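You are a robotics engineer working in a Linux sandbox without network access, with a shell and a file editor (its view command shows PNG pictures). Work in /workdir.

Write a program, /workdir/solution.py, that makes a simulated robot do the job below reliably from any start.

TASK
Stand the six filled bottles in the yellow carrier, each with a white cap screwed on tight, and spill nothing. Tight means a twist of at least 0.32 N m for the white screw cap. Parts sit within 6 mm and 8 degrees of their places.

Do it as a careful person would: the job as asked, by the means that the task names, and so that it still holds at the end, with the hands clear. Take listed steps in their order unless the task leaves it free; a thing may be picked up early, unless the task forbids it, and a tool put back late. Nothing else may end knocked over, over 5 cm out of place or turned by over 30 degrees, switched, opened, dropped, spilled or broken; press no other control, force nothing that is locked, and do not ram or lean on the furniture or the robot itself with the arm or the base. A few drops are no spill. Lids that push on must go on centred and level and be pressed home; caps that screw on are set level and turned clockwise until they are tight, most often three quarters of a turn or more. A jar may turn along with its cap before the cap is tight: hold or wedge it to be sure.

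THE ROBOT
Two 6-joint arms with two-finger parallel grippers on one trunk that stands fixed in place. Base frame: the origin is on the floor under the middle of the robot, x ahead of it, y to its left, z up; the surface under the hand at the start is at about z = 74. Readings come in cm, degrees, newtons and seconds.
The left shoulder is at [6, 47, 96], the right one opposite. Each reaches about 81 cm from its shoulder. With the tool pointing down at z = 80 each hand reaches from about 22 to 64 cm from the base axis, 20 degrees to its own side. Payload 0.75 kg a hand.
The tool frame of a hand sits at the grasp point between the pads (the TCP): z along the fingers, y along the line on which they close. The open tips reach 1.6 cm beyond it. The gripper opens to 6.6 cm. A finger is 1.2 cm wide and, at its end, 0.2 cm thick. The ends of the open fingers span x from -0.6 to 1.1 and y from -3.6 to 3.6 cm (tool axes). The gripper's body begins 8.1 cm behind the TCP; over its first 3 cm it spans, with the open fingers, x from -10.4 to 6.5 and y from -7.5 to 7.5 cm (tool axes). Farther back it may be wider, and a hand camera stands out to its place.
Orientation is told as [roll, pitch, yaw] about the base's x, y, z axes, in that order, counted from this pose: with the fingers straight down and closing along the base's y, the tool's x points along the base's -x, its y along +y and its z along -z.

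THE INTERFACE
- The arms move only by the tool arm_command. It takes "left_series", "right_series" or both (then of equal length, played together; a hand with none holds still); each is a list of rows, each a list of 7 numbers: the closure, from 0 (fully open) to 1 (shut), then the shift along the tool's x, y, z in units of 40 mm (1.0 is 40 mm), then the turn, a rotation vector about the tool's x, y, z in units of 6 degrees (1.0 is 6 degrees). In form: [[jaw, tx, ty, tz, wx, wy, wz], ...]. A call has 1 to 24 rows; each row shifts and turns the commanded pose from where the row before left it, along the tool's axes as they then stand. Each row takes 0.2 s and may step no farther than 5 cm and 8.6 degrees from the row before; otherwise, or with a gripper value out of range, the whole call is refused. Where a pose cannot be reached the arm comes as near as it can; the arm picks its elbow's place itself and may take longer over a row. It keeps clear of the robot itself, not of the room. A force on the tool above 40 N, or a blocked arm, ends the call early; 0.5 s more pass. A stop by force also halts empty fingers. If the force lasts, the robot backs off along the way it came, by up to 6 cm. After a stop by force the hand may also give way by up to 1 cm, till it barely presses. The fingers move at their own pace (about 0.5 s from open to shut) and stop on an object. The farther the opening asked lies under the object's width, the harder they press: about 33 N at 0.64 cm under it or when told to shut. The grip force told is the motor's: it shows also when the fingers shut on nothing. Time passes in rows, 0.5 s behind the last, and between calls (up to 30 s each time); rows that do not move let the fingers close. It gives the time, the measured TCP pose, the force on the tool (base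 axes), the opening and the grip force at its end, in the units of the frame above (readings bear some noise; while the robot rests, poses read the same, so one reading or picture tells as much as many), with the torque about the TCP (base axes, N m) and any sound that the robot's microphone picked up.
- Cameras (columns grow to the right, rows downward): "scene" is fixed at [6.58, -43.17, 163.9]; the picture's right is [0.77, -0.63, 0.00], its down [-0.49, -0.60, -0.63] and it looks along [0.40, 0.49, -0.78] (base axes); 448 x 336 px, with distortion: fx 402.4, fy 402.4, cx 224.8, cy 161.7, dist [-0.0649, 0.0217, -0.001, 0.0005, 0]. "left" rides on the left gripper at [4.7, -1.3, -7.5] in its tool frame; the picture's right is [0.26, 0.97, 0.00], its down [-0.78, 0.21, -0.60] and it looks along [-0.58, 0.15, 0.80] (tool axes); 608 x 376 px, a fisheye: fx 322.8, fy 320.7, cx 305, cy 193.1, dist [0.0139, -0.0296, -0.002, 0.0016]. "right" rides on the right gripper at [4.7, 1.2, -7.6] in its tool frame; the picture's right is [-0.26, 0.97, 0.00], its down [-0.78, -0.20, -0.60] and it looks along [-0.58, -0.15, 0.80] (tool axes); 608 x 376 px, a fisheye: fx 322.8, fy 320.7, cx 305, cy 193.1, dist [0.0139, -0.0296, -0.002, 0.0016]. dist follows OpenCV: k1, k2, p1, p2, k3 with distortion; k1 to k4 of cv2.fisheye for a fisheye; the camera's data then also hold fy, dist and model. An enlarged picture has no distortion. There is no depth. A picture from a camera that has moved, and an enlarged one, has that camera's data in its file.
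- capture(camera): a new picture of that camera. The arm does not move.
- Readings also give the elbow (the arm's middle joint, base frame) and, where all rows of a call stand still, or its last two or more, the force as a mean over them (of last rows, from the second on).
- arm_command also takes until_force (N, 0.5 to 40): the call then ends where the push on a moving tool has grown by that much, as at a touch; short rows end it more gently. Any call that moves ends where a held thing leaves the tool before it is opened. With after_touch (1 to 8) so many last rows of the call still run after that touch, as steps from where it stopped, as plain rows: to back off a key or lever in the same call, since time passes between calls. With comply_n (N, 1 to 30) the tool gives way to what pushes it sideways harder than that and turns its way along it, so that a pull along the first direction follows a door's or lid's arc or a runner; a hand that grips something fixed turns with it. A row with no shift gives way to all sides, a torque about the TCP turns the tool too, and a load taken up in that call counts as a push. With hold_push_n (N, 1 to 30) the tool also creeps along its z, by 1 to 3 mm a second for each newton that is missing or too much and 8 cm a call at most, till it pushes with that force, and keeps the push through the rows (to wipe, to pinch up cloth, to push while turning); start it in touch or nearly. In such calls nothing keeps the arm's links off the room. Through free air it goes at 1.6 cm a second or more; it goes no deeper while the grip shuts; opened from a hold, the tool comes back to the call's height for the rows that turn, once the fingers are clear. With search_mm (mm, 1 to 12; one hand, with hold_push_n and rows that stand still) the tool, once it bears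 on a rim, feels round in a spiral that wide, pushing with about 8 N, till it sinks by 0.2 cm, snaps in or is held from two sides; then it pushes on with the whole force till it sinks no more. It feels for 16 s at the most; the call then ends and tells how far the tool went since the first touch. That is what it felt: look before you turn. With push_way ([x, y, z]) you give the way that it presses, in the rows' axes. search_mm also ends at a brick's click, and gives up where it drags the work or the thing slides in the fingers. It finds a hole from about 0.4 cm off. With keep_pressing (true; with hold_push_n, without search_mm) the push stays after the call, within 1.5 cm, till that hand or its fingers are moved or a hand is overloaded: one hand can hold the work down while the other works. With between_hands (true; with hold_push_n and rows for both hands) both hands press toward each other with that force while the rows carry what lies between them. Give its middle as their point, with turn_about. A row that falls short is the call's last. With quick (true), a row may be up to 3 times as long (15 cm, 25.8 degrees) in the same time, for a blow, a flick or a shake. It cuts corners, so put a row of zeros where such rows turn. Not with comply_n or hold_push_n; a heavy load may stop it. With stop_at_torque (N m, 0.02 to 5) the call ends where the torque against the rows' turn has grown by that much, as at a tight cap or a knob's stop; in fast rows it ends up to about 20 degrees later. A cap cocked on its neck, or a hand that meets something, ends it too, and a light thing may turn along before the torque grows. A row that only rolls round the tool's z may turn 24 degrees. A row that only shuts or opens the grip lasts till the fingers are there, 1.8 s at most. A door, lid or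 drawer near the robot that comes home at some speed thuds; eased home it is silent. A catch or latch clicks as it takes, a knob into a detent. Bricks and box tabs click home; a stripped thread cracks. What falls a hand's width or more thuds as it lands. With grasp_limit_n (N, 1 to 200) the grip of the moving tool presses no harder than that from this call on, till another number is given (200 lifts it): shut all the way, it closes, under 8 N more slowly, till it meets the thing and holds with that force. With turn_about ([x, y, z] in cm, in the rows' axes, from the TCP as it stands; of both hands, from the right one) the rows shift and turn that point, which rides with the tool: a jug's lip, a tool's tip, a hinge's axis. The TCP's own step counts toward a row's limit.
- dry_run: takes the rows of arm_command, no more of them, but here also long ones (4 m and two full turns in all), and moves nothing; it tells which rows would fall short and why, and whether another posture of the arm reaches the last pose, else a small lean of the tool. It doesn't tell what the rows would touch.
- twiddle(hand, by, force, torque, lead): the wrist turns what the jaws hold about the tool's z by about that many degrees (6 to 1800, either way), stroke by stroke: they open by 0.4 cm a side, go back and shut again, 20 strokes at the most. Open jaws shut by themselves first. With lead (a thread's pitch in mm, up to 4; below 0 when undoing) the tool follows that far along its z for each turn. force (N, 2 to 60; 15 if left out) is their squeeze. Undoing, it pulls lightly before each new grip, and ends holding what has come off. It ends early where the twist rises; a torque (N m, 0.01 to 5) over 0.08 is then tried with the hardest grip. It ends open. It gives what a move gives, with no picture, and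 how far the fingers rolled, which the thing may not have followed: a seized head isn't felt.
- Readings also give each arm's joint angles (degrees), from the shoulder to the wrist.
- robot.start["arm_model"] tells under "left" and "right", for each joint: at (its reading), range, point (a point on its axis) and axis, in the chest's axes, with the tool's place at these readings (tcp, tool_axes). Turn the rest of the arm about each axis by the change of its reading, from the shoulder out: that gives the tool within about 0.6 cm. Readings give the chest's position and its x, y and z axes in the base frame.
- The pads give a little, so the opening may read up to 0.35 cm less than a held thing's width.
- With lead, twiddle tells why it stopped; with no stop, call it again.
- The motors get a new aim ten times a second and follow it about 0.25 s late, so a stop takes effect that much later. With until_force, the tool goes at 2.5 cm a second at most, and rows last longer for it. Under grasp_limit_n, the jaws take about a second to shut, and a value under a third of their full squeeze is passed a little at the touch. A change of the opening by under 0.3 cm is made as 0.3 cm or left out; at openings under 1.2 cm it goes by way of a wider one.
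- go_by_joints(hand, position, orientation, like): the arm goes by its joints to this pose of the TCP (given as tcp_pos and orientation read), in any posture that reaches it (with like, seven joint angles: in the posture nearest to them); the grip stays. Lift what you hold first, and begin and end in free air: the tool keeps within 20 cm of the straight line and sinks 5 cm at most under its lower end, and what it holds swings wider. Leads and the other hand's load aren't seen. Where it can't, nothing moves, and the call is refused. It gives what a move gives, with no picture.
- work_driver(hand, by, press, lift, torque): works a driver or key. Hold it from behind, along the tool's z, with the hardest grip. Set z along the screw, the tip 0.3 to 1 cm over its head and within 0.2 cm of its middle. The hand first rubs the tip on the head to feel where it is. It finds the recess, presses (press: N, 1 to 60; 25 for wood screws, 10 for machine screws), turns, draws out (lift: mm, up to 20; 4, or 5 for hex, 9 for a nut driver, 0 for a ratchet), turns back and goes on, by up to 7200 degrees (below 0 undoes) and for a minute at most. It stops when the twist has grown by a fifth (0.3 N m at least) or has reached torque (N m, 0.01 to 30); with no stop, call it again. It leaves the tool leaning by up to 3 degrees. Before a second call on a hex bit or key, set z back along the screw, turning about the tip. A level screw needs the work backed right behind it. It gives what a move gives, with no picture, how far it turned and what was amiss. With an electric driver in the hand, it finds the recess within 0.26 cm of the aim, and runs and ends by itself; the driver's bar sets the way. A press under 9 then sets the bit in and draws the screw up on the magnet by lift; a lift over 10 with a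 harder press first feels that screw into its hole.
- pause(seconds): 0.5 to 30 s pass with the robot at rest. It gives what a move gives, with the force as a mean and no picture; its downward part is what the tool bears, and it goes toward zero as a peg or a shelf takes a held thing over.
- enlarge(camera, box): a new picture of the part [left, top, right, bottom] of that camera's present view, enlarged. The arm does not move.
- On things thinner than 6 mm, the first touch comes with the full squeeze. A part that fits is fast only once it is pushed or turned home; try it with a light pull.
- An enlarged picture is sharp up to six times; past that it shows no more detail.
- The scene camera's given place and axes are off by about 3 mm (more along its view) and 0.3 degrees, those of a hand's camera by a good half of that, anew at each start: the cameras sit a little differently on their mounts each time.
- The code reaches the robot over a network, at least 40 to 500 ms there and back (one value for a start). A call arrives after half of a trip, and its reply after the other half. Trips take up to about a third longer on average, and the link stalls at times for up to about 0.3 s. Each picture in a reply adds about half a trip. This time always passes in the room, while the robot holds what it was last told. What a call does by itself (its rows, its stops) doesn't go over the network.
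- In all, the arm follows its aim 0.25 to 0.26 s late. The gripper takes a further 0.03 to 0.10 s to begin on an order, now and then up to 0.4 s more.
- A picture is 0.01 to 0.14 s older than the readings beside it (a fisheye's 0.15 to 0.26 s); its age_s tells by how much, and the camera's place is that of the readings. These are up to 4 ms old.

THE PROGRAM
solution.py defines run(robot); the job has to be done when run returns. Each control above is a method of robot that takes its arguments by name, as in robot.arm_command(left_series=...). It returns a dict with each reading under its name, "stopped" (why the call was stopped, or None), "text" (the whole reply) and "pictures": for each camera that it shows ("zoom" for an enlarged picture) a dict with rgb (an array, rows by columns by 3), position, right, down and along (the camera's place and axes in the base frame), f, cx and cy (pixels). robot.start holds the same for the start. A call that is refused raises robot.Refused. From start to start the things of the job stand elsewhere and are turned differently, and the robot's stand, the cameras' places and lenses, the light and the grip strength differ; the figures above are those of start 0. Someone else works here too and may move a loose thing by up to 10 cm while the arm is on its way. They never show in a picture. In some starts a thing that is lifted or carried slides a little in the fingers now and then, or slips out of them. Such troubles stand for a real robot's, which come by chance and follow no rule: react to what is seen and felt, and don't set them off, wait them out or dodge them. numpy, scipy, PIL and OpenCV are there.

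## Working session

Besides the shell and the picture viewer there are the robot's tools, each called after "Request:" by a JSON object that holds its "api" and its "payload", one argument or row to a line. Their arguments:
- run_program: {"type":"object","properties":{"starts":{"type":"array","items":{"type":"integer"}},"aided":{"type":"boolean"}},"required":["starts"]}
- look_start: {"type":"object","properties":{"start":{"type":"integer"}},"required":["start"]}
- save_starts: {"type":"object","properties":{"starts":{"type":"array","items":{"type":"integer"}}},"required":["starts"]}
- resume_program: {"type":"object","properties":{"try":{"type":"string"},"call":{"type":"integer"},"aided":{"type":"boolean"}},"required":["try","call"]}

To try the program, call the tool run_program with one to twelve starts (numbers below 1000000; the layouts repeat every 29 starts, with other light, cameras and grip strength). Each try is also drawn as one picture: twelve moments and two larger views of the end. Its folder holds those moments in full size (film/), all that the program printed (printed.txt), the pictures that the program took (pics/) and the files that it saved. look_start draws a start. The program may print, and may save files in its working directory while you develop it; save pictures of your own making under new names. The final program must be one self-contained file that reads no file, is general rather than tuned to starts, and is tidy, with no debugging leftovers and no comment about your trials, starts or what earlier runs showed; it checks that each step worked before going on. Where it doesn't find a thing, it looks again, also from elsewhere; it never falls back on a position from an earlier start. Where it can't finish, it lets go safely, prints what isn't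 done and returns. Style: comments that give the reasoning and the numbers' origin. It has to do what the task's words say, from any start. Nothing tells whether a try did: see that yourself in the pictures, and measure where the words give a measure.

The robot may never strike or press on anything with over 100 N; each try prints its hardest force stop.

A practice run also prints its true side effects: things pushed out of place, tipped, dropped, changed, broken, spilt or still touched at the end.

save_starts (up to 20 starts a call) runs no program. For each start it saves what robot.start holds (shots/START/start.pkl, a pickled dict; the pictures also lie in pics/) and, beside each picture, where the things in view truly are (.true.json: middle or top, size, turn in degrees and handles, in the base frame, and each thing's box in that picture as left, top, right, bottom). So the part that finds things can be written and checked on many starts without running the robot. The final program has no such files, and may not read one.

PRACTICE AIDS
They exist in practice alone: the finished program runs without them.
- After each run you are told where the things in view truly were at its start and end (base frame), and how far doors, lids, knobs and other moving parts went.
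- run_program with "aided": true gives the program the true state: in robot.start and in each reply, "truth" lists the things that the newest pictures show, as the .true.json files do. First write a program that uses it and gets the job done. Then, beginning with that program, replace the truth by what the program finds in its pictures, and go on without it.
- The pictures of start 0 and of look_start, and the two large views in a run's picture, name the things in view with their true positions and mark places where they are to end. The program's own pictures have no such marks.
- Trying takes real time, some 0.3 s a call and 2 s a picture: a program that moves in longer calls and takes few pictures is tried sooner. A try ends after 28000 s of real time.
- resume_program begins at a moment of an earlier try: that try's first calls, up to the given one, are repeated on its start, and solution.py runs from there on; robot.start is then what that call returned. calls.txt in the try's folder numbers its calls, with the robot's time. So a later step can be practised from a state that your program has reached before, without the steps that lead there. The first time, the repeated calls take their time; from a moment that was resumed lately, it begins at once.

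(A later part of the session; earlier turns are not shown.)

```bash
cd /workdir; cat dev/src/d_*.py dev/src/e_*.py
```

```text
def box_distance(points, pose, size):
    """Signed distance to a level box that stands at pose; on the plan only, for 2-D points."""
    n = points.shape[-1]
    beyond = np.abs((points - (pose[:3] + size * Z / 2)[:n]) @ turn(2, pose[5])[:n, :n]) - size[:n] / 2
    return length(np.maximum(beyond, 0)) + np.minimum(beyond.max(-1), 0)


def ground(places, board):
    """The height of the board or the table under these places."""
    return np.where(box_distance(places[..., :2], board, BOARD_SIZE) < 0, BOARD_TOP, TABLE)


def blueness(views, mouths):
    """Which share of a bottle at each of these places is blue, and how many pictures' worth saw it."""
    heights = np.arange(2, 20.1, 2.25) - BOTTLE_HEIGHT
    blue = seen = 0
    for view in views:
        across = unit(np.cross(Z, mouths - view.eye))[:, None, None] * np.array([-2.0, 0, 2])[:, None]
        pixels = view.project(mouths[:, None, None] + heights[:, None, None] * Z + across)
        visible = view.sample('is yellow', pixels) < 0.5     # what the carrier hides tells nothing
        blue += np.where(visible, view.sample('is blue', pixels), 0).mean((1, 2))
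        seen += visible.mean((1, 2))
    return blue / np.maximum(seen, 1e-6), seen


def whiteness(views, tops):
    """How surely there is a white disc at each of these places: up to 0.25 if many pictures agree."""
    ring = turn(2, np.arange(0, 360, 45))[:, :, 0]
    contrasts = []
    for view in views:
        middle = view.project(tops[:, None] + 0.85 * ring)
        inside = view.sample('white', middle).min(1)
        outside = np.sort(view.sample('white', view.project(tops[:, None] + 2.3 * ring)))[:, 5]
        covered = (view.sample('is blue', middle) + view.sample('is yellow', middle)).max(1) > 0.5
        contrasts.append(np.where(covered, np.nan, (inside - outside) / (inside + outside + 1e-6)))
    contrast, share = mean_seen(np.clip(contrasts, -0.05, 0.25), 0)
    return contrast * share / (share + 1.5 / len(views))


def find_standing(views, shape, height, guesses, least, apart):
    """Fit things of this height at the guesses; keep those that two pictures bear out.

    Near the board's edge a thing may stand on either level, so both are tried.
    """
    found, scores = [], []
    for guess, level in product(guesses, (TABLE, BOARD_TOP)):
        pose, support = fit(views, [shape], upright([*guess[:2], level + height]), [2, 2, 0, 0, 0, 0], (6, 4, 2.5))
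        found.append(pose[:3])
        scores.append(support.mean() if np.sort(support)[-2] > least else 0)
    return peaks(found, scores, 0, apart)


def find_things(views, carrier, board, bottles, caps):
    """The mouths of the bottles outside the carrier and the tops of the loose caps.

    Where such things were last seen is tried too, besides the places that the pictures suggest.
    """
    def places(step, height, room):
        plan = grid(np.arange(board[0] - 19, board[0] + 26, step), np.arange(-54, 54, step))
        plan = plan[box_distance(plan, carrier, CARRIER_SIZE) > room]
        return np.c_[plan, ground(plan, board) + height]

    mouths = places(1.0, BOTTLE_HEIGHT, 2.0)
    blue, seen = blueness(views, mouths)
    bottles = bottles + peaks(mouths, blue * np.minimum(seen / 1.5, 1), 0.75, 4.0, most=12)
    tops = places(0.5, CAP_HEIGHT, 1.0)
    caps = caps + peaks(tops, whiteness(views, tops), 0.02, 2.8, most=12)
    return (find_standing(views, BOTTLE, BOTTLE_HEIGHT, bottles, 0.3, 5.8),
            find_standing(views, CAP, CAP_HEIGHT, caps, 0.5, 2.8))


def has_cap(views, mouth):
    """Whether two pictures show a cap's top over this mouth, and few show a bare blue neck."""
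    pose, support = fit(views, [SCREWED_CAP], upright(mouth), [0.4, 0.4, 0.15, 0, 0, 0], (6, 4, 2.5))
    bare = mean_seen(np.concatenate([view.sample('is blue', view.project(pose[:3] + 0.5 * RING)) for view in views]))[0]
    return np.sort(support)[-2] > 0.5 and bare < 0.4


def find_hanging(view, expected):
    """The pose of a bottle that hangs by its top, perhaps askew; as expected if it is not seen well."""
    tilts = sorted(grid([0], [0], [0], [-6, 0, 6], [-6, 0, 6], [0]), key=length)
    pose, support = best_fit([view], [CAPPED_BOTTLE], [expected + tilt for tilt in tilts],
                             [0.2, 0.2, 0.3, 1.5, 1.5, 0], (16, 10, 6, 4, 2.5))
    return pose if support[0] > 0.3 else expected


def find_carrier(views, last):
    """The carrier where it was, or wherever within 11 cm it fits better; and its support."""
    moved = search(views, CARRIER, 'is yellow', poses_around(last, 11, 1, np.arange(-30, 31, 10)), 1.0, most=2)
    pose, support = best_fit(views, [CARRIER], [last] + moved, [1, 1, 0, 0, 0, 3])
    return pose, support.mean()


def carrier_is_gone(view, carrier):
    """Whether a picture that takes in most of the carrier's place fails to show it there."""
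    if Edges(view, CARRIER, carrier, 2.5).visible < 0.7 * len(outline_in(view, CARRIER, carrier)[0]):
        return False
    return fit([view], [CARRIER], carrier, [0.3, 0.3, 0, 0, 0, 1])[1][0] < 0.17
# ---------------------------------------------------------------------------------- planning

CEILING = 102.5         # free of the bottles (99.3) and of the leaflet behind them (100.5)
STAND_OFF = 6.0         # how far back along the tool a hand stops to look before it grips
NECK_GAP, CAP_GAP = 5.0, 4.6
PAD_MIDDLE = 0.6        # beyond the TCP
MARGINS = 1.2, 0.6      # room to keep round a hand: a generous one, and one for tight places
LOW_LIFT = 2.3          # a foot this high passes over loose caps
HIGH_LIFT = 11.2        # and this high it passes 2 cm over the carrier's rim

Grip = namedtuple('Grip', 'arm thing axes')
Carry = namedtuple('Carry', 'arm bottle goal lift dip path')
Capping = namedtuple('Capping', 'capper hold pick')


class World:
    """What stands where. A bottle is given by the middle of its mouth, a cap by that of its top."""

    def __init__(self, carrier, board, loose=(), caps=(), filled=()):
        self.carrier, self.board, self.caps = carrier, board, list(caps)
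        self.loose = list(loose)        # the bottles outside the carrier
        self.filled = set(filled)       # the numbers of the cells that hold one

    @property
    def bottles(self):
        return self.loose + list(self.cells()[sorted(self.filled)])

    def moved(self, thing, *place):
        """The world with a thing put at place, or taken out if none is given."""
        def swap(things):
            return [new for old in things for new in (place if old is thing else [old])]
        return World(self.carrier, self.board, swap(self.loose), swap(self.caps), self.filled)

    def cells(self):
        """Where the mouths of the six stowed bottles belong."""
        plan = grid([-0.5, 0.5], [-1, 0, 1], [0]) * CELL_PITCH
        return placed(self.carrier, plan + (CELL_FLOOR + BOTTLE_HEIGHT) * Z)

    def cell_at(self, mouth):
        """The number of the cell at this place, or None."""
        distances = length((self.cells() - mouth)[:, :2])
        return int(distances.argmin()) if distances.min() < CELL_PITCH / 2 else None

    def free_cells(self):
        """The cells to fill next: the far row first, as a filled near row bars the way to it."""
        free = [cell for number, cell in enumerate(self.cells()) if number not in self.filled]
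        return [cell for cell in free if cell[0] > max(other[0] for other in free) - CELL_PITCH / 2]

    def spots(self, step, radius, height):
        """Places on the board where a thing of this radius fits, and how much room it has there."""
        reach = BOARD_SIZE[:2] / 2 - radius - 0.3
        places = placed(self.board, grid(*[np.linspace(-r, r, int(2 * r / step) + 1) for r in reach], [0]))
        places[:, 2] = BOARD_TOP + height
        room = np.min([gap_to(self.bottles, places) - BOTTLE_RADIUS, gap_to(self.caps, places) - CAP_RADIUS,
                       box_distance(places[:, :2], self.carrier, CARRIER_SIZE)], 0) - radius
        return places[room > 0.8], room[room > 0.8]

    def room(self, arm, joints, gap):
        """How far the arm stays from everything at these joints; -inf where they are not usable."""
        points, radii = body(arm, np.nan_to_num(joints), gap)
        x, y, z = np.moveaxis(points, -1, 0)
        # The leaflet leans back from 3 cm behind the board. Only fingers may come near the ground.
        leaflet = np.maximum(self.board[0] + 18.5 + 0.45 * (z - TABLE) - x, np.abs(y - self.board[1]) - 25)
        room = np.where(np.arange(len(radii)) < 2 * finger_points(gap, 1)[..., 0].size, np.inf,
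                        np.minimum(z - BOARD_TOP, leaflet))
        room = np.minimum(room, np.maximum(x - 18.3, z - 83.3))     # the robot's own platform
        room = np.minimum(room, box_distance(points, self.carrier, CARRIER_SIZE))
        for a, b, c in self.bottles:
            radius = np.clip(c - z - 0.2, CAP_RADIUS, BOTTLE_RADIUS)
            room = np.minimum(room, np.maximum(np.hypot(x - a, y - b) - radius, z - c - CAP_RISE))
        for a, b, c in self.caps:
            room = np.minimum(room, np.maximum(np.hypot(x - a, y - b) - CAP_RADIUS, z - c))
        return np.where(usable(joints), (room - radii).min(-1), -np.inf)


def gap_to(things, places):
    """The distance on the plan from places to the nearest of things."""
    return np.min([length((places - thing)[..., :2]) for thing in things] + [np.full(places.shape[:-1], 99.0)], 0)


def raised(joints, degrees):
    """The hands work at shoulder height, so this one joint lifts them straight up from anywhere."""
    return joints - np.multiply.outer(degrees, [0, 1, 0, 0, 0, 0])


def lowest(arm, joints):
    points, radii = body(arm, joints, FULL_GAP)
    return (points[..., 2] - radii).min(-1)


def overhead(arm, joints):
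    """These joints, raised just enough to be above everything."""
    options = raised(joints, np.arange(0, 60, 2.0))
    return options[np.argmax(lowest(arm, options) > CEILING)]


def way_overhead(arm, goal):
    """The stations from here to goal: up, across above everything, and down."""
    start, end = overhead(arm, arm.joints), overhead(arm, goal)
    for extra in (0, 5, 10, 18, 30):
        if lowest(arm, raised(between(start, end, 24), extra)).min() > CEILING - 0.5:
            break
    return raised(start, extra), raised(end, extra), goal


def room_to_grip(world, arm, position, axes, gap):
    """The least room on the way to each of these grips: down from above, then along the tool."""
    line = arm.solve(position - np.multiply.outer([0, STAND_OFF / 2, STAND_OFF], axes[..., 2]), axes)
    descent = raised(line[-1][None], np.arange(3, 28, 3.0)[:, None])
    return world.room(arm, np.concatenate([line, descent]), gap).min(0)


def top_grip(mouth, axes):
    """The TCP for holding a neck or its cap: the pads' middle 0.5 cm under the mouth."""
    return mouth - 0.5 * Z - PAD_MIDDLE * axes[..., 2]


def waist_grip(mouth, axes):
    return mouth + (WAIST_HEIGHT - BOTTLE_HEIGHT) * Z - PAD_MIDDLE * axes[..., 2]


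def cap_grip(top, axes):
    """The TCP for taking a loose cap, with the finger tips 0.25 cm off the ground."""
    height = 0.25 - CAP_HEIGHT - 1.6 * axes[..., 2, 2] - 0.85 * axes[..., 2, 0]
    return top - 1.1 * axes[..., 2] * [1, 1, 0] + height[..., None] * Z


def over(places, lift):
    """Where the mouth of a bottle is that is lifted over these places."""
    return places * [1, 1, 0] + (BOARD_TOP + BOTTLE_HEIGHT + lift) * Z


def route(world, start, goal, lift):
    """A lifted bottle's mouth along a short and roomy way, or None; a high way passes over the carrier."""
    nodes = np.vstack([start, goal, world.cells(),
                       placed(world.board, grid(np.linspace(-12, 12, 11), np.linspace(-29, 29, 21), [0])),
                       placed(world.carrier, grid([-12, 12], [-CELL_PITCH, 0, CELL_PITCH], [0]))])[:, :2]
    legs = nodes - nodes[:, None]

    def passes(things, radius):
        nearest = np.full(legs.shape[:2], 99.0)
        for thing in things:
            offset = (thing[:2] - nodes)[:, None]
            share = np.clip((offset * legs).sum(-1) / np.maximum((legs * legs).sum(-1), 1e-9), 0, 1)
            nearest = np.minimum(nearest, length(offset - share[..., None] * legs))
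        return nearest - radius - BOTTLE_RADIUS

    room, toll = passes(world.bottles, BOTTLE_RADIUS), 1.0
    if lift == LOW_LIFT:
        walls = box_points(-CARRIER_SIZE[:2] / 2, CARRIER_SIZE[:2] / 2, 2.5)
        room = np.minimum(room, passes(placed(world.carrier, np.c_[walls, 0 * walls[:, 0]]), 0.2))
        toll = 1 + 2 * (passes(world.caps, CAP_RADIUS) < 0.5)   # should it slip, it had better land flat
    # Neighbours in the carrier leave 0.8 cm. A toll of 5 cm for each corner keeps the way simple.
    wide_enough = room > min(0.4, room[0, 0] - 0.01)
    cost = np.where(wide_enough, 5 + length(legs) * (toll + 3 * np.maximum(2.5 - room, 0) ** 2), 0)
    total, before = dijkstra(cost, indices=0, return_predecessors=True)
    if not np.isfinite(total[1]):
        return None
    way, node = [nodes[1:2]], 1
    while node:
        way.append(between(nodes[node], nodes[before[node]], int(length(legs[node, before[node]]) / 1.2) + 1))
        node = before[node]
    return over(np.vstack(way)[::-1] @ [X, Y], lift)


def carry_joints(arm, mouth, dip, swing):
    """The joints that hold a bottle's mouth here, the hand swung aside from the arm's direction."""
    axes = tool_axes(bearing(mouth - arm.shoulder) + swing, dip)
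    return arm.solve(top_grip(mouth, axes), axes)


def carry_path(arm, mouths, dip, swings, lean):
    """The joints along a bottle's way, for a shoulder that starts at this lean.

    Once the shoulder leans beyond its lifting limit it has to stay there: the hand then brings
    the bottle inward by swinging farther aside.
    """
    path, farther = [], np.copysign(np.arange(0, 130, 0.5), swings[0])
    for mouth, swing in zip(mouths, swings):
        options = carry_joints(arm, mouth, dip, swing + farther)
        path.append(options[np.argmax((options[:, 1] >= lean) | (lean < LIFTING_LIMIT))])
        lean = path[-1][1] if lean < LIFTING_LIMIT else max(lean, options[0, 1])


def room_at_top(world, arm, mouth, joints):
    """The room for taking a bottle by its top, or leaving it, with the tool as these joints turn it."""
    axes = arm.chain(np.nan_to_num(joints))[1]
    return np.where(usable(joints), room_to_grip(world, arm, top_grip(mouth, axes), axes, NECK_GAP), -np.inf)


def room_to_carry(world, arm, path, goal):
    return min(world.room(arm, path, 3.0).min(), room_at_top(world, arm, goal, path[-1:])[0])


def plan_carry(world, arms, bottle, goal, lift, margin):
    """How to take a bottle by its top to goal: the joints along the lifted way, or None.

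    The tool keeps its dip, so the bottle stays upright, and swings freely about the vertical.
    """
    others = world.moved(bottle)
    mouths = route(others, bottle, goal, lift)
    if mouths is None:
        return None
    dips, swings = grid(np.arange(30, 61, 5.0), np.arange(-40, 41, 10.0)).T

    def ease(arm, end, over):
        """Room counts most; then a bent elbow and wrist and a shoulder with strength to spare."""
        joints = carry_joints(arm, over, dips, swings)
        room, joints = room_at_top(others, arm, end, joints), np.nan_to_num(joints)
        strain = np.maximum(joints[:, 1] - LIFTING_LIMIT + 2, 0)
        score = np.minimum(room, 2.5) + np.minimum(joints[:, [2, 4]], [50, 35]).sum(1) / 30 - strain / 6
        return np.where(room > margin, score, -np.inf)

    options = []
    for arm in arms:
        firsts, lasts = ease(arm, bottle, mouths[0]), ease(arm, goal, mouths[-1])
        leans = carry_joints(arm, bottle, dips, swings)[:, 1] + 1.5      # as it sags under the load
        for a, b in np.argwhere((dips[:, None] == dips) & np.isfinite(firsts)[:, None]):
            # From far out the swing at the goal is not free, and the way is the last resort.
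            last = lasts[b] if leans[a] < LIFTING_LIMIT else -5 if a == b else -np.inf
            score = firsts[a] + last - abs(dips[a] - 42) / 20 - abs(swings[a] - swings[b]) / 60 - abs(swings[b]) / 200
            if np.isfinite(score):
                options.append((-score, arm, dips[a], np.linspace(swings[a], swings[b], len(mouths)), leans[a]))
    for _, arm, dip, swung, lean in sorted(options, key=lambda option: option[0])[:40]:
        path = carry_path(arm, mouths, dip, swung, lean)
        if room_to_carry(others, arm, path, goal) > margin:
            return Carry(arm, bottle, goal, lift, dip, path)
    return None


def plan_onward(world, carry, goals):
    """A new way for a bottle that is already in the hand, to the first of goals that it can get to."""
    arm = carry.arm
    position, axes = arm.pose()
    here = position - top_grip(np.zeros(3), axes)
    swing = (bearing(axes[:, 2]) - bearing(here - arm.shoulder) + 180) % 360 - 180
    for goal in goals:
        mouths = route(world, here, goal, carry.lift)
        for last in sorted(range(-40, 41, 10), key=lambda s: abs(s - swing)) if mouths is not None else ():
            path = carry_path(arm, mouths, carry.dip, np.linspace(swing, last, len(mouths)), arm.joints[1])
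            if room_to_carry(world, arm, path, goal) > 0.2:
                return carry._replace(goal=goal, path=path)
    raise Trouble('there is no way on for the bottle in the hand')


def swing_for(world, arm, axes, mouth, goal, lift):
    """These axes, swung aside as little as the shoulder needs to bring mouth (tool frame) over goal."""
    options = turn(2, sorted(np.arange(-40, 41, 2.0), key=abs)) @ axes
    lean = arm.solve(over(goal, lift) - options @ mouth, options)[:, 1]
    able = (lean > arm.joints[1] - 0.6) | (arm.joints[1] < LIFTING_LIMIT)
    room = world.room(arm, arm.solve(goal - options @ mouth, options), NECK_GAP)
    return options[np.argmax(able & (room > 0.3))]


def plan_retreat(world, carry):
    """The way back to where the bottle stood, or else to a roomy place nearby, or into a cell."""
    spots, room = world.spots(2.0, BOTTLE_RADIUS, BOTTLE_HEIGHT)
    ease = 4 * np.minimum(room, 3.5) - length(spots - carry.arm.pose()[0])
    cells = world.free_cells() if carry.lift == HIGH_LIFT else []
    return plan_onward(world, carry, [carry.bottle] + peaks(spots, ease, -np.inf, 3.0, most=40) + cells)


def plan_stowing(world, arms, bottle, margin):
    """The way into a free cell, the one hardest to reach first."""
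    for cell in sorted(world.free_cells(), key=lambda c: -min(length(c - arm.shoulder) for arm in arms)):
        carry = plan_carry(world, arms, bottle, cell, HIGH_LIFT, margin)
        if carry:
            return carry
    return None


def plan_hold(world, arm, bottle, margin):
    """A grip on the waist. It dips by only 10 degrees, to stay under the hand that caps."""
    axes = tool_axes(arm.sign * np.arange(-10, 121, 5.0), 10.0)
    position = waist_grip(bottle, axes)
    room = room_to_grip(world.moved(bottle), arm, position, axes, FULL_GAP)
    joints = np.nan_to_num(arm.solve(position, axes))
    ease = np.minimum(room, 3) + np.minimum(joints[:, [2, 4]], [55, 45]).sum(1) / 30 - np.abs(joints[:, 3:]).max(1) / 100
    return Grip(arm, bottle, axes[np.where(room > margin, ease, -np.inf).argmax()]) if room.max() > margin else None


def plan_pick(world, arm, cap, margin, dip=90.0):
    """A grip on a loose cap; only an upright one will do for screwing it on."""
    swings = np.arange(0, 360, 15.0) if dip == 90 else np.arange(-60, 61, 10.0)
    axes = tool_axes(bearing(cap - arm.shoulder) + swings, dip)
    room = room_to_grip(world.moved(cap), arm, cap_grip(cap, axes), axes, CAP_GAP)
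    ease = np.minimum(room, 3) - np.abs(np.nan_to_num(arm.solve(cap_grip(cap, axes), axes)[:, 5])) / 200
    return Grip(arm, cap, axes[ease.argmax()]) if room.max() > margin else None


def reaches_over(arm, mouth):
    """Whether the upright tool can work over this mouth: 5 cm short of its limit at that height."""
    return length((mouth - arm.shoulder)[..., :2]) < 50.5


def plan_capping(world, arms, bottle, capped, margin):
    """Who holds this bottle and who caps it, with which cap (if it has none yet), or None."""
    for capper, holder in permutations(arms):
        hold = reaches_over(capper, bottle) and plan_hold(world, holder, bottle, margin)
        if not hold:
            continue
        if capped:
            return Capping(capper, hold, None)
        # Caps near the carrier go first: stowed bottles will crowd them.
        for cap in sorted(world.caps, key=lambda top: box_distance(top[:2], world.carrier, CARRIER_SIZE)):
            pick = plan_pick(world, capper, cap, margin)
            if pick:
                return Capping(capper, hold, pick)
    return None


def plan_round(world, arms, bottles, capped, margin):
    """For one of these bottles: the way to a work place (None if it stands on one) and the capping."""
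    options = [(0, bottle, bottle) for bottle in bottles]
    for bottle in bottles:
        spots, room = world.moved(bottle).spots(2.0, BOTTLE_RADIUS, BOTTLE_HEIGHT)
        # The holder needs the spot within 76 cm of its shoulder.
        good = (np.any([reaches_over(arm, spots) for arm in arms], 0) & (length(spots - bottle) > 2)
                & np.all([length(spots - arm.shoulder) < 76 for arm in arms], 0))
        cost = length(spots - bottle) + 4 * np.maximum(3.5 - room, 0) + 0.5 * spots[:, 0]
        options += [(cost[(spots == spot).all(1)][0], bottle, spot)
                    for spot in peaks(spots[good], -cost[good], -np.inf, 2.5)]
    for _, bottle, spot in sorted(options, key=lambda option: option[0]):
        then = world.moved(bottle, spot)
        capping = plan_capping(then, arms, spot, capped, margin)
        carry = capping and spot is not bottle and plan_carry(world, arms, bottle, spot, LOW_LIFT, margin)
        if capping and (carry or spot is bottle) and plan_stowing(then, arms, spot, margin):
            return carry, capping
    return None


def plan_cap_move(world, arms, bottles, capped, margin):
    """Grips to take up and set down a cap that is in the way or that no upright tool can get at."""
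    for cap in world.caps:
        without = world.moved(cap)
        plan = plan_round(without, arms, bottles, True, margin)
        if not plan:
            continue
        carry, capping = plan
        then = without.moved(carry.bottle, carry.goal, carry.bottle) if carry else without
        spots, room = then.spots(2.0, CAP_RADIUS, CAP_HEIGHT)
        ease = np.minimum(room, 4) + np.minimum(gap_to(then.bottles, spots), 15) - length(spots - cap) / 20
        ease[length((spots - capping.capper.shoulder)[:, :2]) > 55] = -np.inf
        for spot in peaks(spots, ease, -np.inf, 3.0, most=12):
            if not capped and not plan_pick(then, capping.capper, spot, margin + 0.5):
                continue
            for dip, arm in product((70.0, 90.0, 55.0, 45.0), arms):
                grips = plan_pick(world, arm, cap, margin, dip), plan_pick(without, arm, spot, margin, dip)
                if all(grips):
                    return grips
    return None


def plan_cap_return(world, arm):
    """Where to set down a cap that is left in the upright hand."""
    spots, room = world.spots(2.0, CAP_RADIUS, CAP_HEIGHT)
    ease = np.minimum(room, 4) + np.minimum(gap_to(world.bottles, spots), 15)
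    for spot in peaks(spots, ease, -np.inf, 3.0):
        grip = plan_pick(world, arm, spot, MARGINS[0])
        if grip:
            return grip
    raise Trouble('there is no room to set the cap down')
```

```bash
cd /workdir; sed -n 1,290p dev/src/f_job.py
```

```text
# ----------------------------------------------------------------------------------- the job

# Places of the right hand's camera and its roll; the left hand's are the mirror image. The first
# set turns every joint widely while the carrier stays in sight, as the calibration needs.
CARRIER_VIEWS = [((22, -5, 114), 0), ((24, 6, 116), 50), ((21, 4, 118), 150), ((26, -24, 118), 140),
                 ((40, -20, 116), 30), ((30, -31, 116), -100), ((54, -39, 116), -110)]
SIDE_VIEWS = [(30, -44, 126), (22, -18, 126), (32, -12, 121)]
# For a view of one bottle: how far the camera stands back from it and aside, and how high.
NEAR_VIEWS = [(22, 18, 116), (14, 26, 116), (24, 6, 116), (24, 28, 120), (4, 30, 118), (30, 12, 124),
              (16, 38, 122)]
CLOSING_IN = (16, 10, 6, 4, 2.5)    # pixels: the reaches of a fit that may start 1.5 cm off

BOTTLE_SQUEEZE = 19     # holds about 0.5 N m at the waist; the thin wall gives way at about 25 N
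CAP_SQUEEZE = 200       # no limit
ON_CAP, ON_NECK = 3.0, 2.5          # the openings that a right grip reads
# The task asks for 0.32 N m. The twist is read to about 0.03, so twice that is added at the least.
ENOUGH_TWIST, AMPLE_TWIST = 0.38, 0.44
ROLL_LIMIT = 165        # of the last joint, either way
LOAD_SAG = 1.1          # how far a hand sinks under a full bottle


class Job:
    def __init__(self, robot):
        self.link = Link(robot)
        self.arms = [Arm(self.link, 'right'), Arm(self.link, 'left')]
        self.world = None
        self.capped = []        # the capped bottles outside the carrier
        self.tight = False      # whether the cap last put on was felt to be tight

    def other(self, arm):
        return self.arms[arm is self.arms[0]]

    def is_capped(self, bottle):
        return gap_to(self.capped, bottle) < BOTTLE_RADIUS

    def shapes(self, bottle):
        return [CAPPED_BOTTLE, SCREWED_CAP] if self.is_capped(bottle) else [BOTTLE]

    # ---- getting about

    def travel(self, arm, goal):
        arm.glide(*way_overhead(arm, goal))

    def park(self, arm, roll=PARKED[5]):
        goal = np.r_[PARKED[:5], roll]
        if np.abs(arm.joints - goal).max() > 3:
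            self.travel(arm, goal)

    def let_go(self, arm, gap):
        """Open and draw the fingers back along the tool."""
        arm.open(gap)
        position, axes = arm.pose()
        arm.line(position - STAND_OFF * axes[:, 2], axes, 0.8)

    def approach(self, arm, position, axes, gap=None):
        """Stop short of a grip and give the picture from there. It looks before it goes down, too."""
        near = arm.solve(position - STAND_OFF * axes[:, 2], axes)
        if not usable(near):
            raise Trouble(f'the {arm.name} arm does not reach {np.round(position, 1)}')
        above = overhead(arm, near)
        self.travel(arm, above)
        if gap:
            arm.open(gap)
        if near[1] - above[1] > 4:
            self.check(self.look(arm))
        arm.glide(near, step=2.5)
        return self.check(self.look(arm))

    # ---- looking

    def look(self, arm, whole=False):
        self.link.call('pause', seconds=0.5)    # a picture is up to 0.26 s old
        view = View(arm, self.link.call('capture', camera=arm.name)['pictures'][arm.name])
        if not whole:
            view.hide_hands(self.other(arm))
        return view

    def look_from(self, arm, eye, target, roll=0):
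        """A list with the view from eye (mirrored for the left hand); empty if the arm cannot go there."""
        joints = arm.aimed_at(np.multiply(eye, [1, arm.sign, 1]), target, arm.sign * roll)
        if not usable(joints):
            return []
        start, end, _ = way_overhead(arm, joints)
        if room_between(arm, np.vstack([between(start, end, 8), joints]), self.other(arm)) < 4:
            return []
        self.travel(arm, joints)
        return [self.look(arm)]

    def look_over(self, arm, mouth):
        """A list with a view of all of a bottle, if possible with no other bottle in front of it."""
        others = [bottle for bottle in self.world.bottles if length((bottle - mouth)[:2]) > BOTTLE_RADIUS]
        eyes = [(max(mouth[0] - back, 20), min(arm.sign * mouth[1] - aside, 4), height)
                for back, aside, height in NEAR_VIEWS]
        eyes.sort(key=lambda eye: gap_to(others, between(mouth, np.multiply(eye, [1, arm.sign, 1]), 12)[:8]).min() < 5)
        for eye, roll in product(eyes, (0, 60, 120)):
            views = self.look_from(arm, eye, mouth - 12 * Z, roll)
            if views:
                return views
        return []

    def check(self, view):
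        """Stop if the carrier or a bottle that this picture should show is not there."""
        blue, seen = blueness([view], np.reshape(self.world.loose, (-1, 3)))
        if ((seen > 0.4) & (blue < 0.4)).any():
            raise Trouble('a bottle is not where it was')
        if carrier_is_gone(view, self.world.carrier):
            raise Trouble('the carrier is not where it was')
        return view

    def locate(self, arm, bottle):
        """Where a bottle stands now, by a view of all of it."""
        for view in self.look_over(arm, bottle):
            pose, support = fit([self.check(view)], self.shapes(bottle), upright(bottle),
                                [1, 1, 0, 0, 0, 0], CLOSING_IN)
            if support[0] > 0.3:
                return pose
        raise Trouble('the bottle is not where it was')

    def sweep(self, arm, carrier):
        """Views of the arm's side of the table and of the strip in front of the carrier."""
        side = carrier[0] - 4, np.clip(carrier[1] - 23 * arm.sign, -32, 32), 82
        views = [view for eye in SIDE_VIEWS for view in self.look_from(arm, eye, side)]
        return views + self.look_from(arm, (22, -5, 120), (carrier[0] - 12, carrier[1], 76))

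    def circle(self, arm, carrier):
        """Views of the carrier from all round."""
        return [view for eye, roll in CARRIER_VIEWS
                for view in self.look_from(arm, eye, carrier[:3] + 5 * Z, roll)]

    def calibrate(self):
        """Calibrate both arms and take stock."""
        for arm in self.arms:
            self.park(arm)
        views, carrier = [], upright([48, 0, BOARD_TOP])     # mid-reach: only where to look first
        for arm in self.arms:
            arm.calibration[:] = 0
            for eye, roll in CARRIER_VIEWS:
                views += self.look_from(arm, eye, carrier[:3] + 5 * Z, roll)
                spotted = spot_carrier(views)
                carrier = carrier if spotted is None else spotted
            views += self.sweep(arm, carrier)
            self.park(arm)
        carrier, board, support = calibrate(self.arms, views, carrier)
        if np.median(support) < 0.4:
            raise Trouble('the carrier is not found')
        self.world = World(carrier, board)
        if not self.take_stock(views):
            self.survey()

    def survey(self):
        """Find everything anew; from more sides as long as something is missing."""
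        views, had = [], len(self.world.bottles)
        for arm in self.arms:
            self.park(arm)
            if not arm.holding:
                arm.open()
        for tour in (self.sweep, self.circle):
            for arm in self.arms:
                views += tour(arm, self.world.carrier)
                self.park(arm)
            if self.take_stock(views):
                return

    def take_stock(self, views):
        """Renew the world from these views, and tell whether all twelve things are accounted for."""
        old = self.world
        carrier = find_carrier(views, old.carrier)[0]
        loose, caps = find_things(views, carrier, old.board, old.loose, old.caps)
        world = self.world = World(carrier, old.board, loose, caps, old.filled)
        world.filled |= {number for number, cell in enumerate(world.cells()) if has_cap(views, cell)}
        self.capped = [bottle for bottle in loose if has_cap(views, bottle)]
        elsewhere = len(self.capped) + len(world.filled) + sum(arm.holding for arm in self.arms)
        return len(world.bottles) == len(caps) + elsewhere == 6

    # ---- loose caps

    def sight_cap(self, view, top):
        pose, support = fit([view], [CAP], upright(top), [1, 1, 0, 0, 0, 0], CLOSING_IN)
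        if support[0] < 0.45:
            raise Trouble('the cap is not where it should be')
        return pose[:3]

    def take_cap(self, grip):
        arm, axes = grip.arm, grip.axes
        view = self.approach(arm, cap_grip(grip.thing, axes), axes, CAP_GAP)
        position = cap_grip(self.sight_cap(view, grip.thing), axes)
        arm.line(position - 1.5 * axes[:, 2], axes)
        arm.line(position, axes, 0.8)
        arm.settle(position, axes, 0.12, 0.15)
        arm.shut(CAP_SQUEEZE)
        if abs(arm.gap - ON_CAP) > 0.3:
            self.let_go(arm, CAP_GAP)
            raise Trouble('the cap is not in the fingers')
        self.world = self.world.moved(grip.thing)
        arm.line(position - STAND_OFF * axes[:, 2], axes, 1.0)

    def put_cap(self, grip):
        arm, axes = grip.arm, grip.axes
        position = cap_grip(grip.thing, axes)
        self.approach(arm, position, axes)
        arm.line(position + Z, axes)
        arm.line(position, axes, 0.5)
        self.let_go(arm, CAP_GAP)
        self.world.caps.append(self.sight_cap(self.look(arm), grip.thing))
        self.park(arm)

    # ---- carrying

    def sight(self, arm, bottle, axes):
        """Stop short of a bottle's top and find its mouth as this hand's own errors place it."""
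        pose = upright(bottle)
        for confirmed in (False, True):
            view = self.approach(arm, top_grip(pose[:3], axes), axes, NECK_GAP)
            seen, support = fit([view], self.shapes(bottle), pose, [0.25, 0.25, 0.2, 0, 0, 0], CLOSING_IN)
            if confirmed or (support[0] > 0.4 and length(seen - pose) < 0.8):
                return seen[:3]
            pose = self.locate(arm, bottle)     # the close view shows too little to settle a doubt

    def carry(self, plan):
        """Take a bottle by its neck or its cap and stand it at the plan's goal."""
        arm, capped = plan.arm, self.is_capped(plan.bottle)
        axes = arm.chain(plan.path[0])[1]
        position = top_grip(self.sight(arm, plan.bottle, axes), axes)
        try:
            arm.line(position, axes, 1.2)
            arm.settle(position, axes)
            arm.shut(CAP_SQUEEZE if capped else BOTTLE_SQUEEZE)
            if abs(arm.gap - (ON_CAP if capped else ON_NECK)) > 0.3:
                raise Trouble('the bottle is not in the fingers')
            self.world = self.world.moved(plan.bottle)
            try:
                goal = self.deliver(plan)
            except Trouble:
                if arm.holding:
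                    self.deliver(plan_retreat(self.world, plan))
                raise
        finally:
            self.let_go(arm, NECK_GAP)
        self.capped = [goal] if capped and self.world.cell_at(goal) is None else []
        self.park(arm)

    def deliver(self, plan):
        """Lift the held bottle, take it along the plan's way and stand it down; give its place."""
        arm, cell = plan.arm, self.world.cell_at(plan.goal)
        lifted, axes = arm.chain(plan.path[0])[:2]
        arm.line(lifted + LOAD_SAG * Z, axes, 0.8)
        arm.settle(lifted, axes, 0.3, 0.4)
        arm.follow(plan.path)
        for _ in range(3):
            try:
                down = self.aim(plan, cell)
            finally:
                self.park(self.other(arm))
            if self.lower(arm, *down):
                self.world.loose.append(plan.goal) if cell is None else self.world.filled.add(cell)
                return plan.goal
        raise Trouble('something is under the bottle')

    def aim(self, plan, cell):
        """Hold the bottle upright over its goal, as the other hand sees it: it may have slid in the
        fingers. Give the tool's pose for standing it down."""
        arm, goal = plan.arm, plan.goal
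        position, axes = arm.pose()
        mouth = -top_grip(np.zeros(3), axes) @ axes     # in the tool frame
        for _ in range(4):
            position, axes = arm.pose()
            pose = upright(position + axes @ mouth)
            for view in self.look_over(self.other(arm), goal + plan.lift * Z / 2):
                pose = find_hanging(view, pose)
                if cell is not None:
                    self.follow_carrier(view)
                    goal = self.world.cells()[cell]
            if not arm.holding:
                raise Trouble('the bottle has slipped out')
            mouth = (pose[:3] - position) @ axes
            axes = swing_for(self.world, arm, rotation(-pose[3:]) @ axes, mouth, goal, plan.lift)
            arm.settle(over(goal, plan.lift) - axes @ mouth, axes, 0.3, 0.5, mouth - BOTTLE_HEIGHT * axes[2])
            if length((placed(pose, -BOTTLE_HEIGHT * Z) - goal)[:2]) < 1.0 and length(pose[3:]) < 2.5:
                break
        return goal - axes @ mouth, axes

    def follow_carrier(self, view):
        carrier, support = find_carrier([view], self.world.carrier)
        if support < 0.2:
            raise Trouble('the carrier is not seen')
        shift, self.world.carrier = length((carrier - self.world.carrier)[:2]), carrier
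        if shift > 2.5:
            raise Trouble('the carrier is not where it was')

    def lower(self, arm, position, axes):
```

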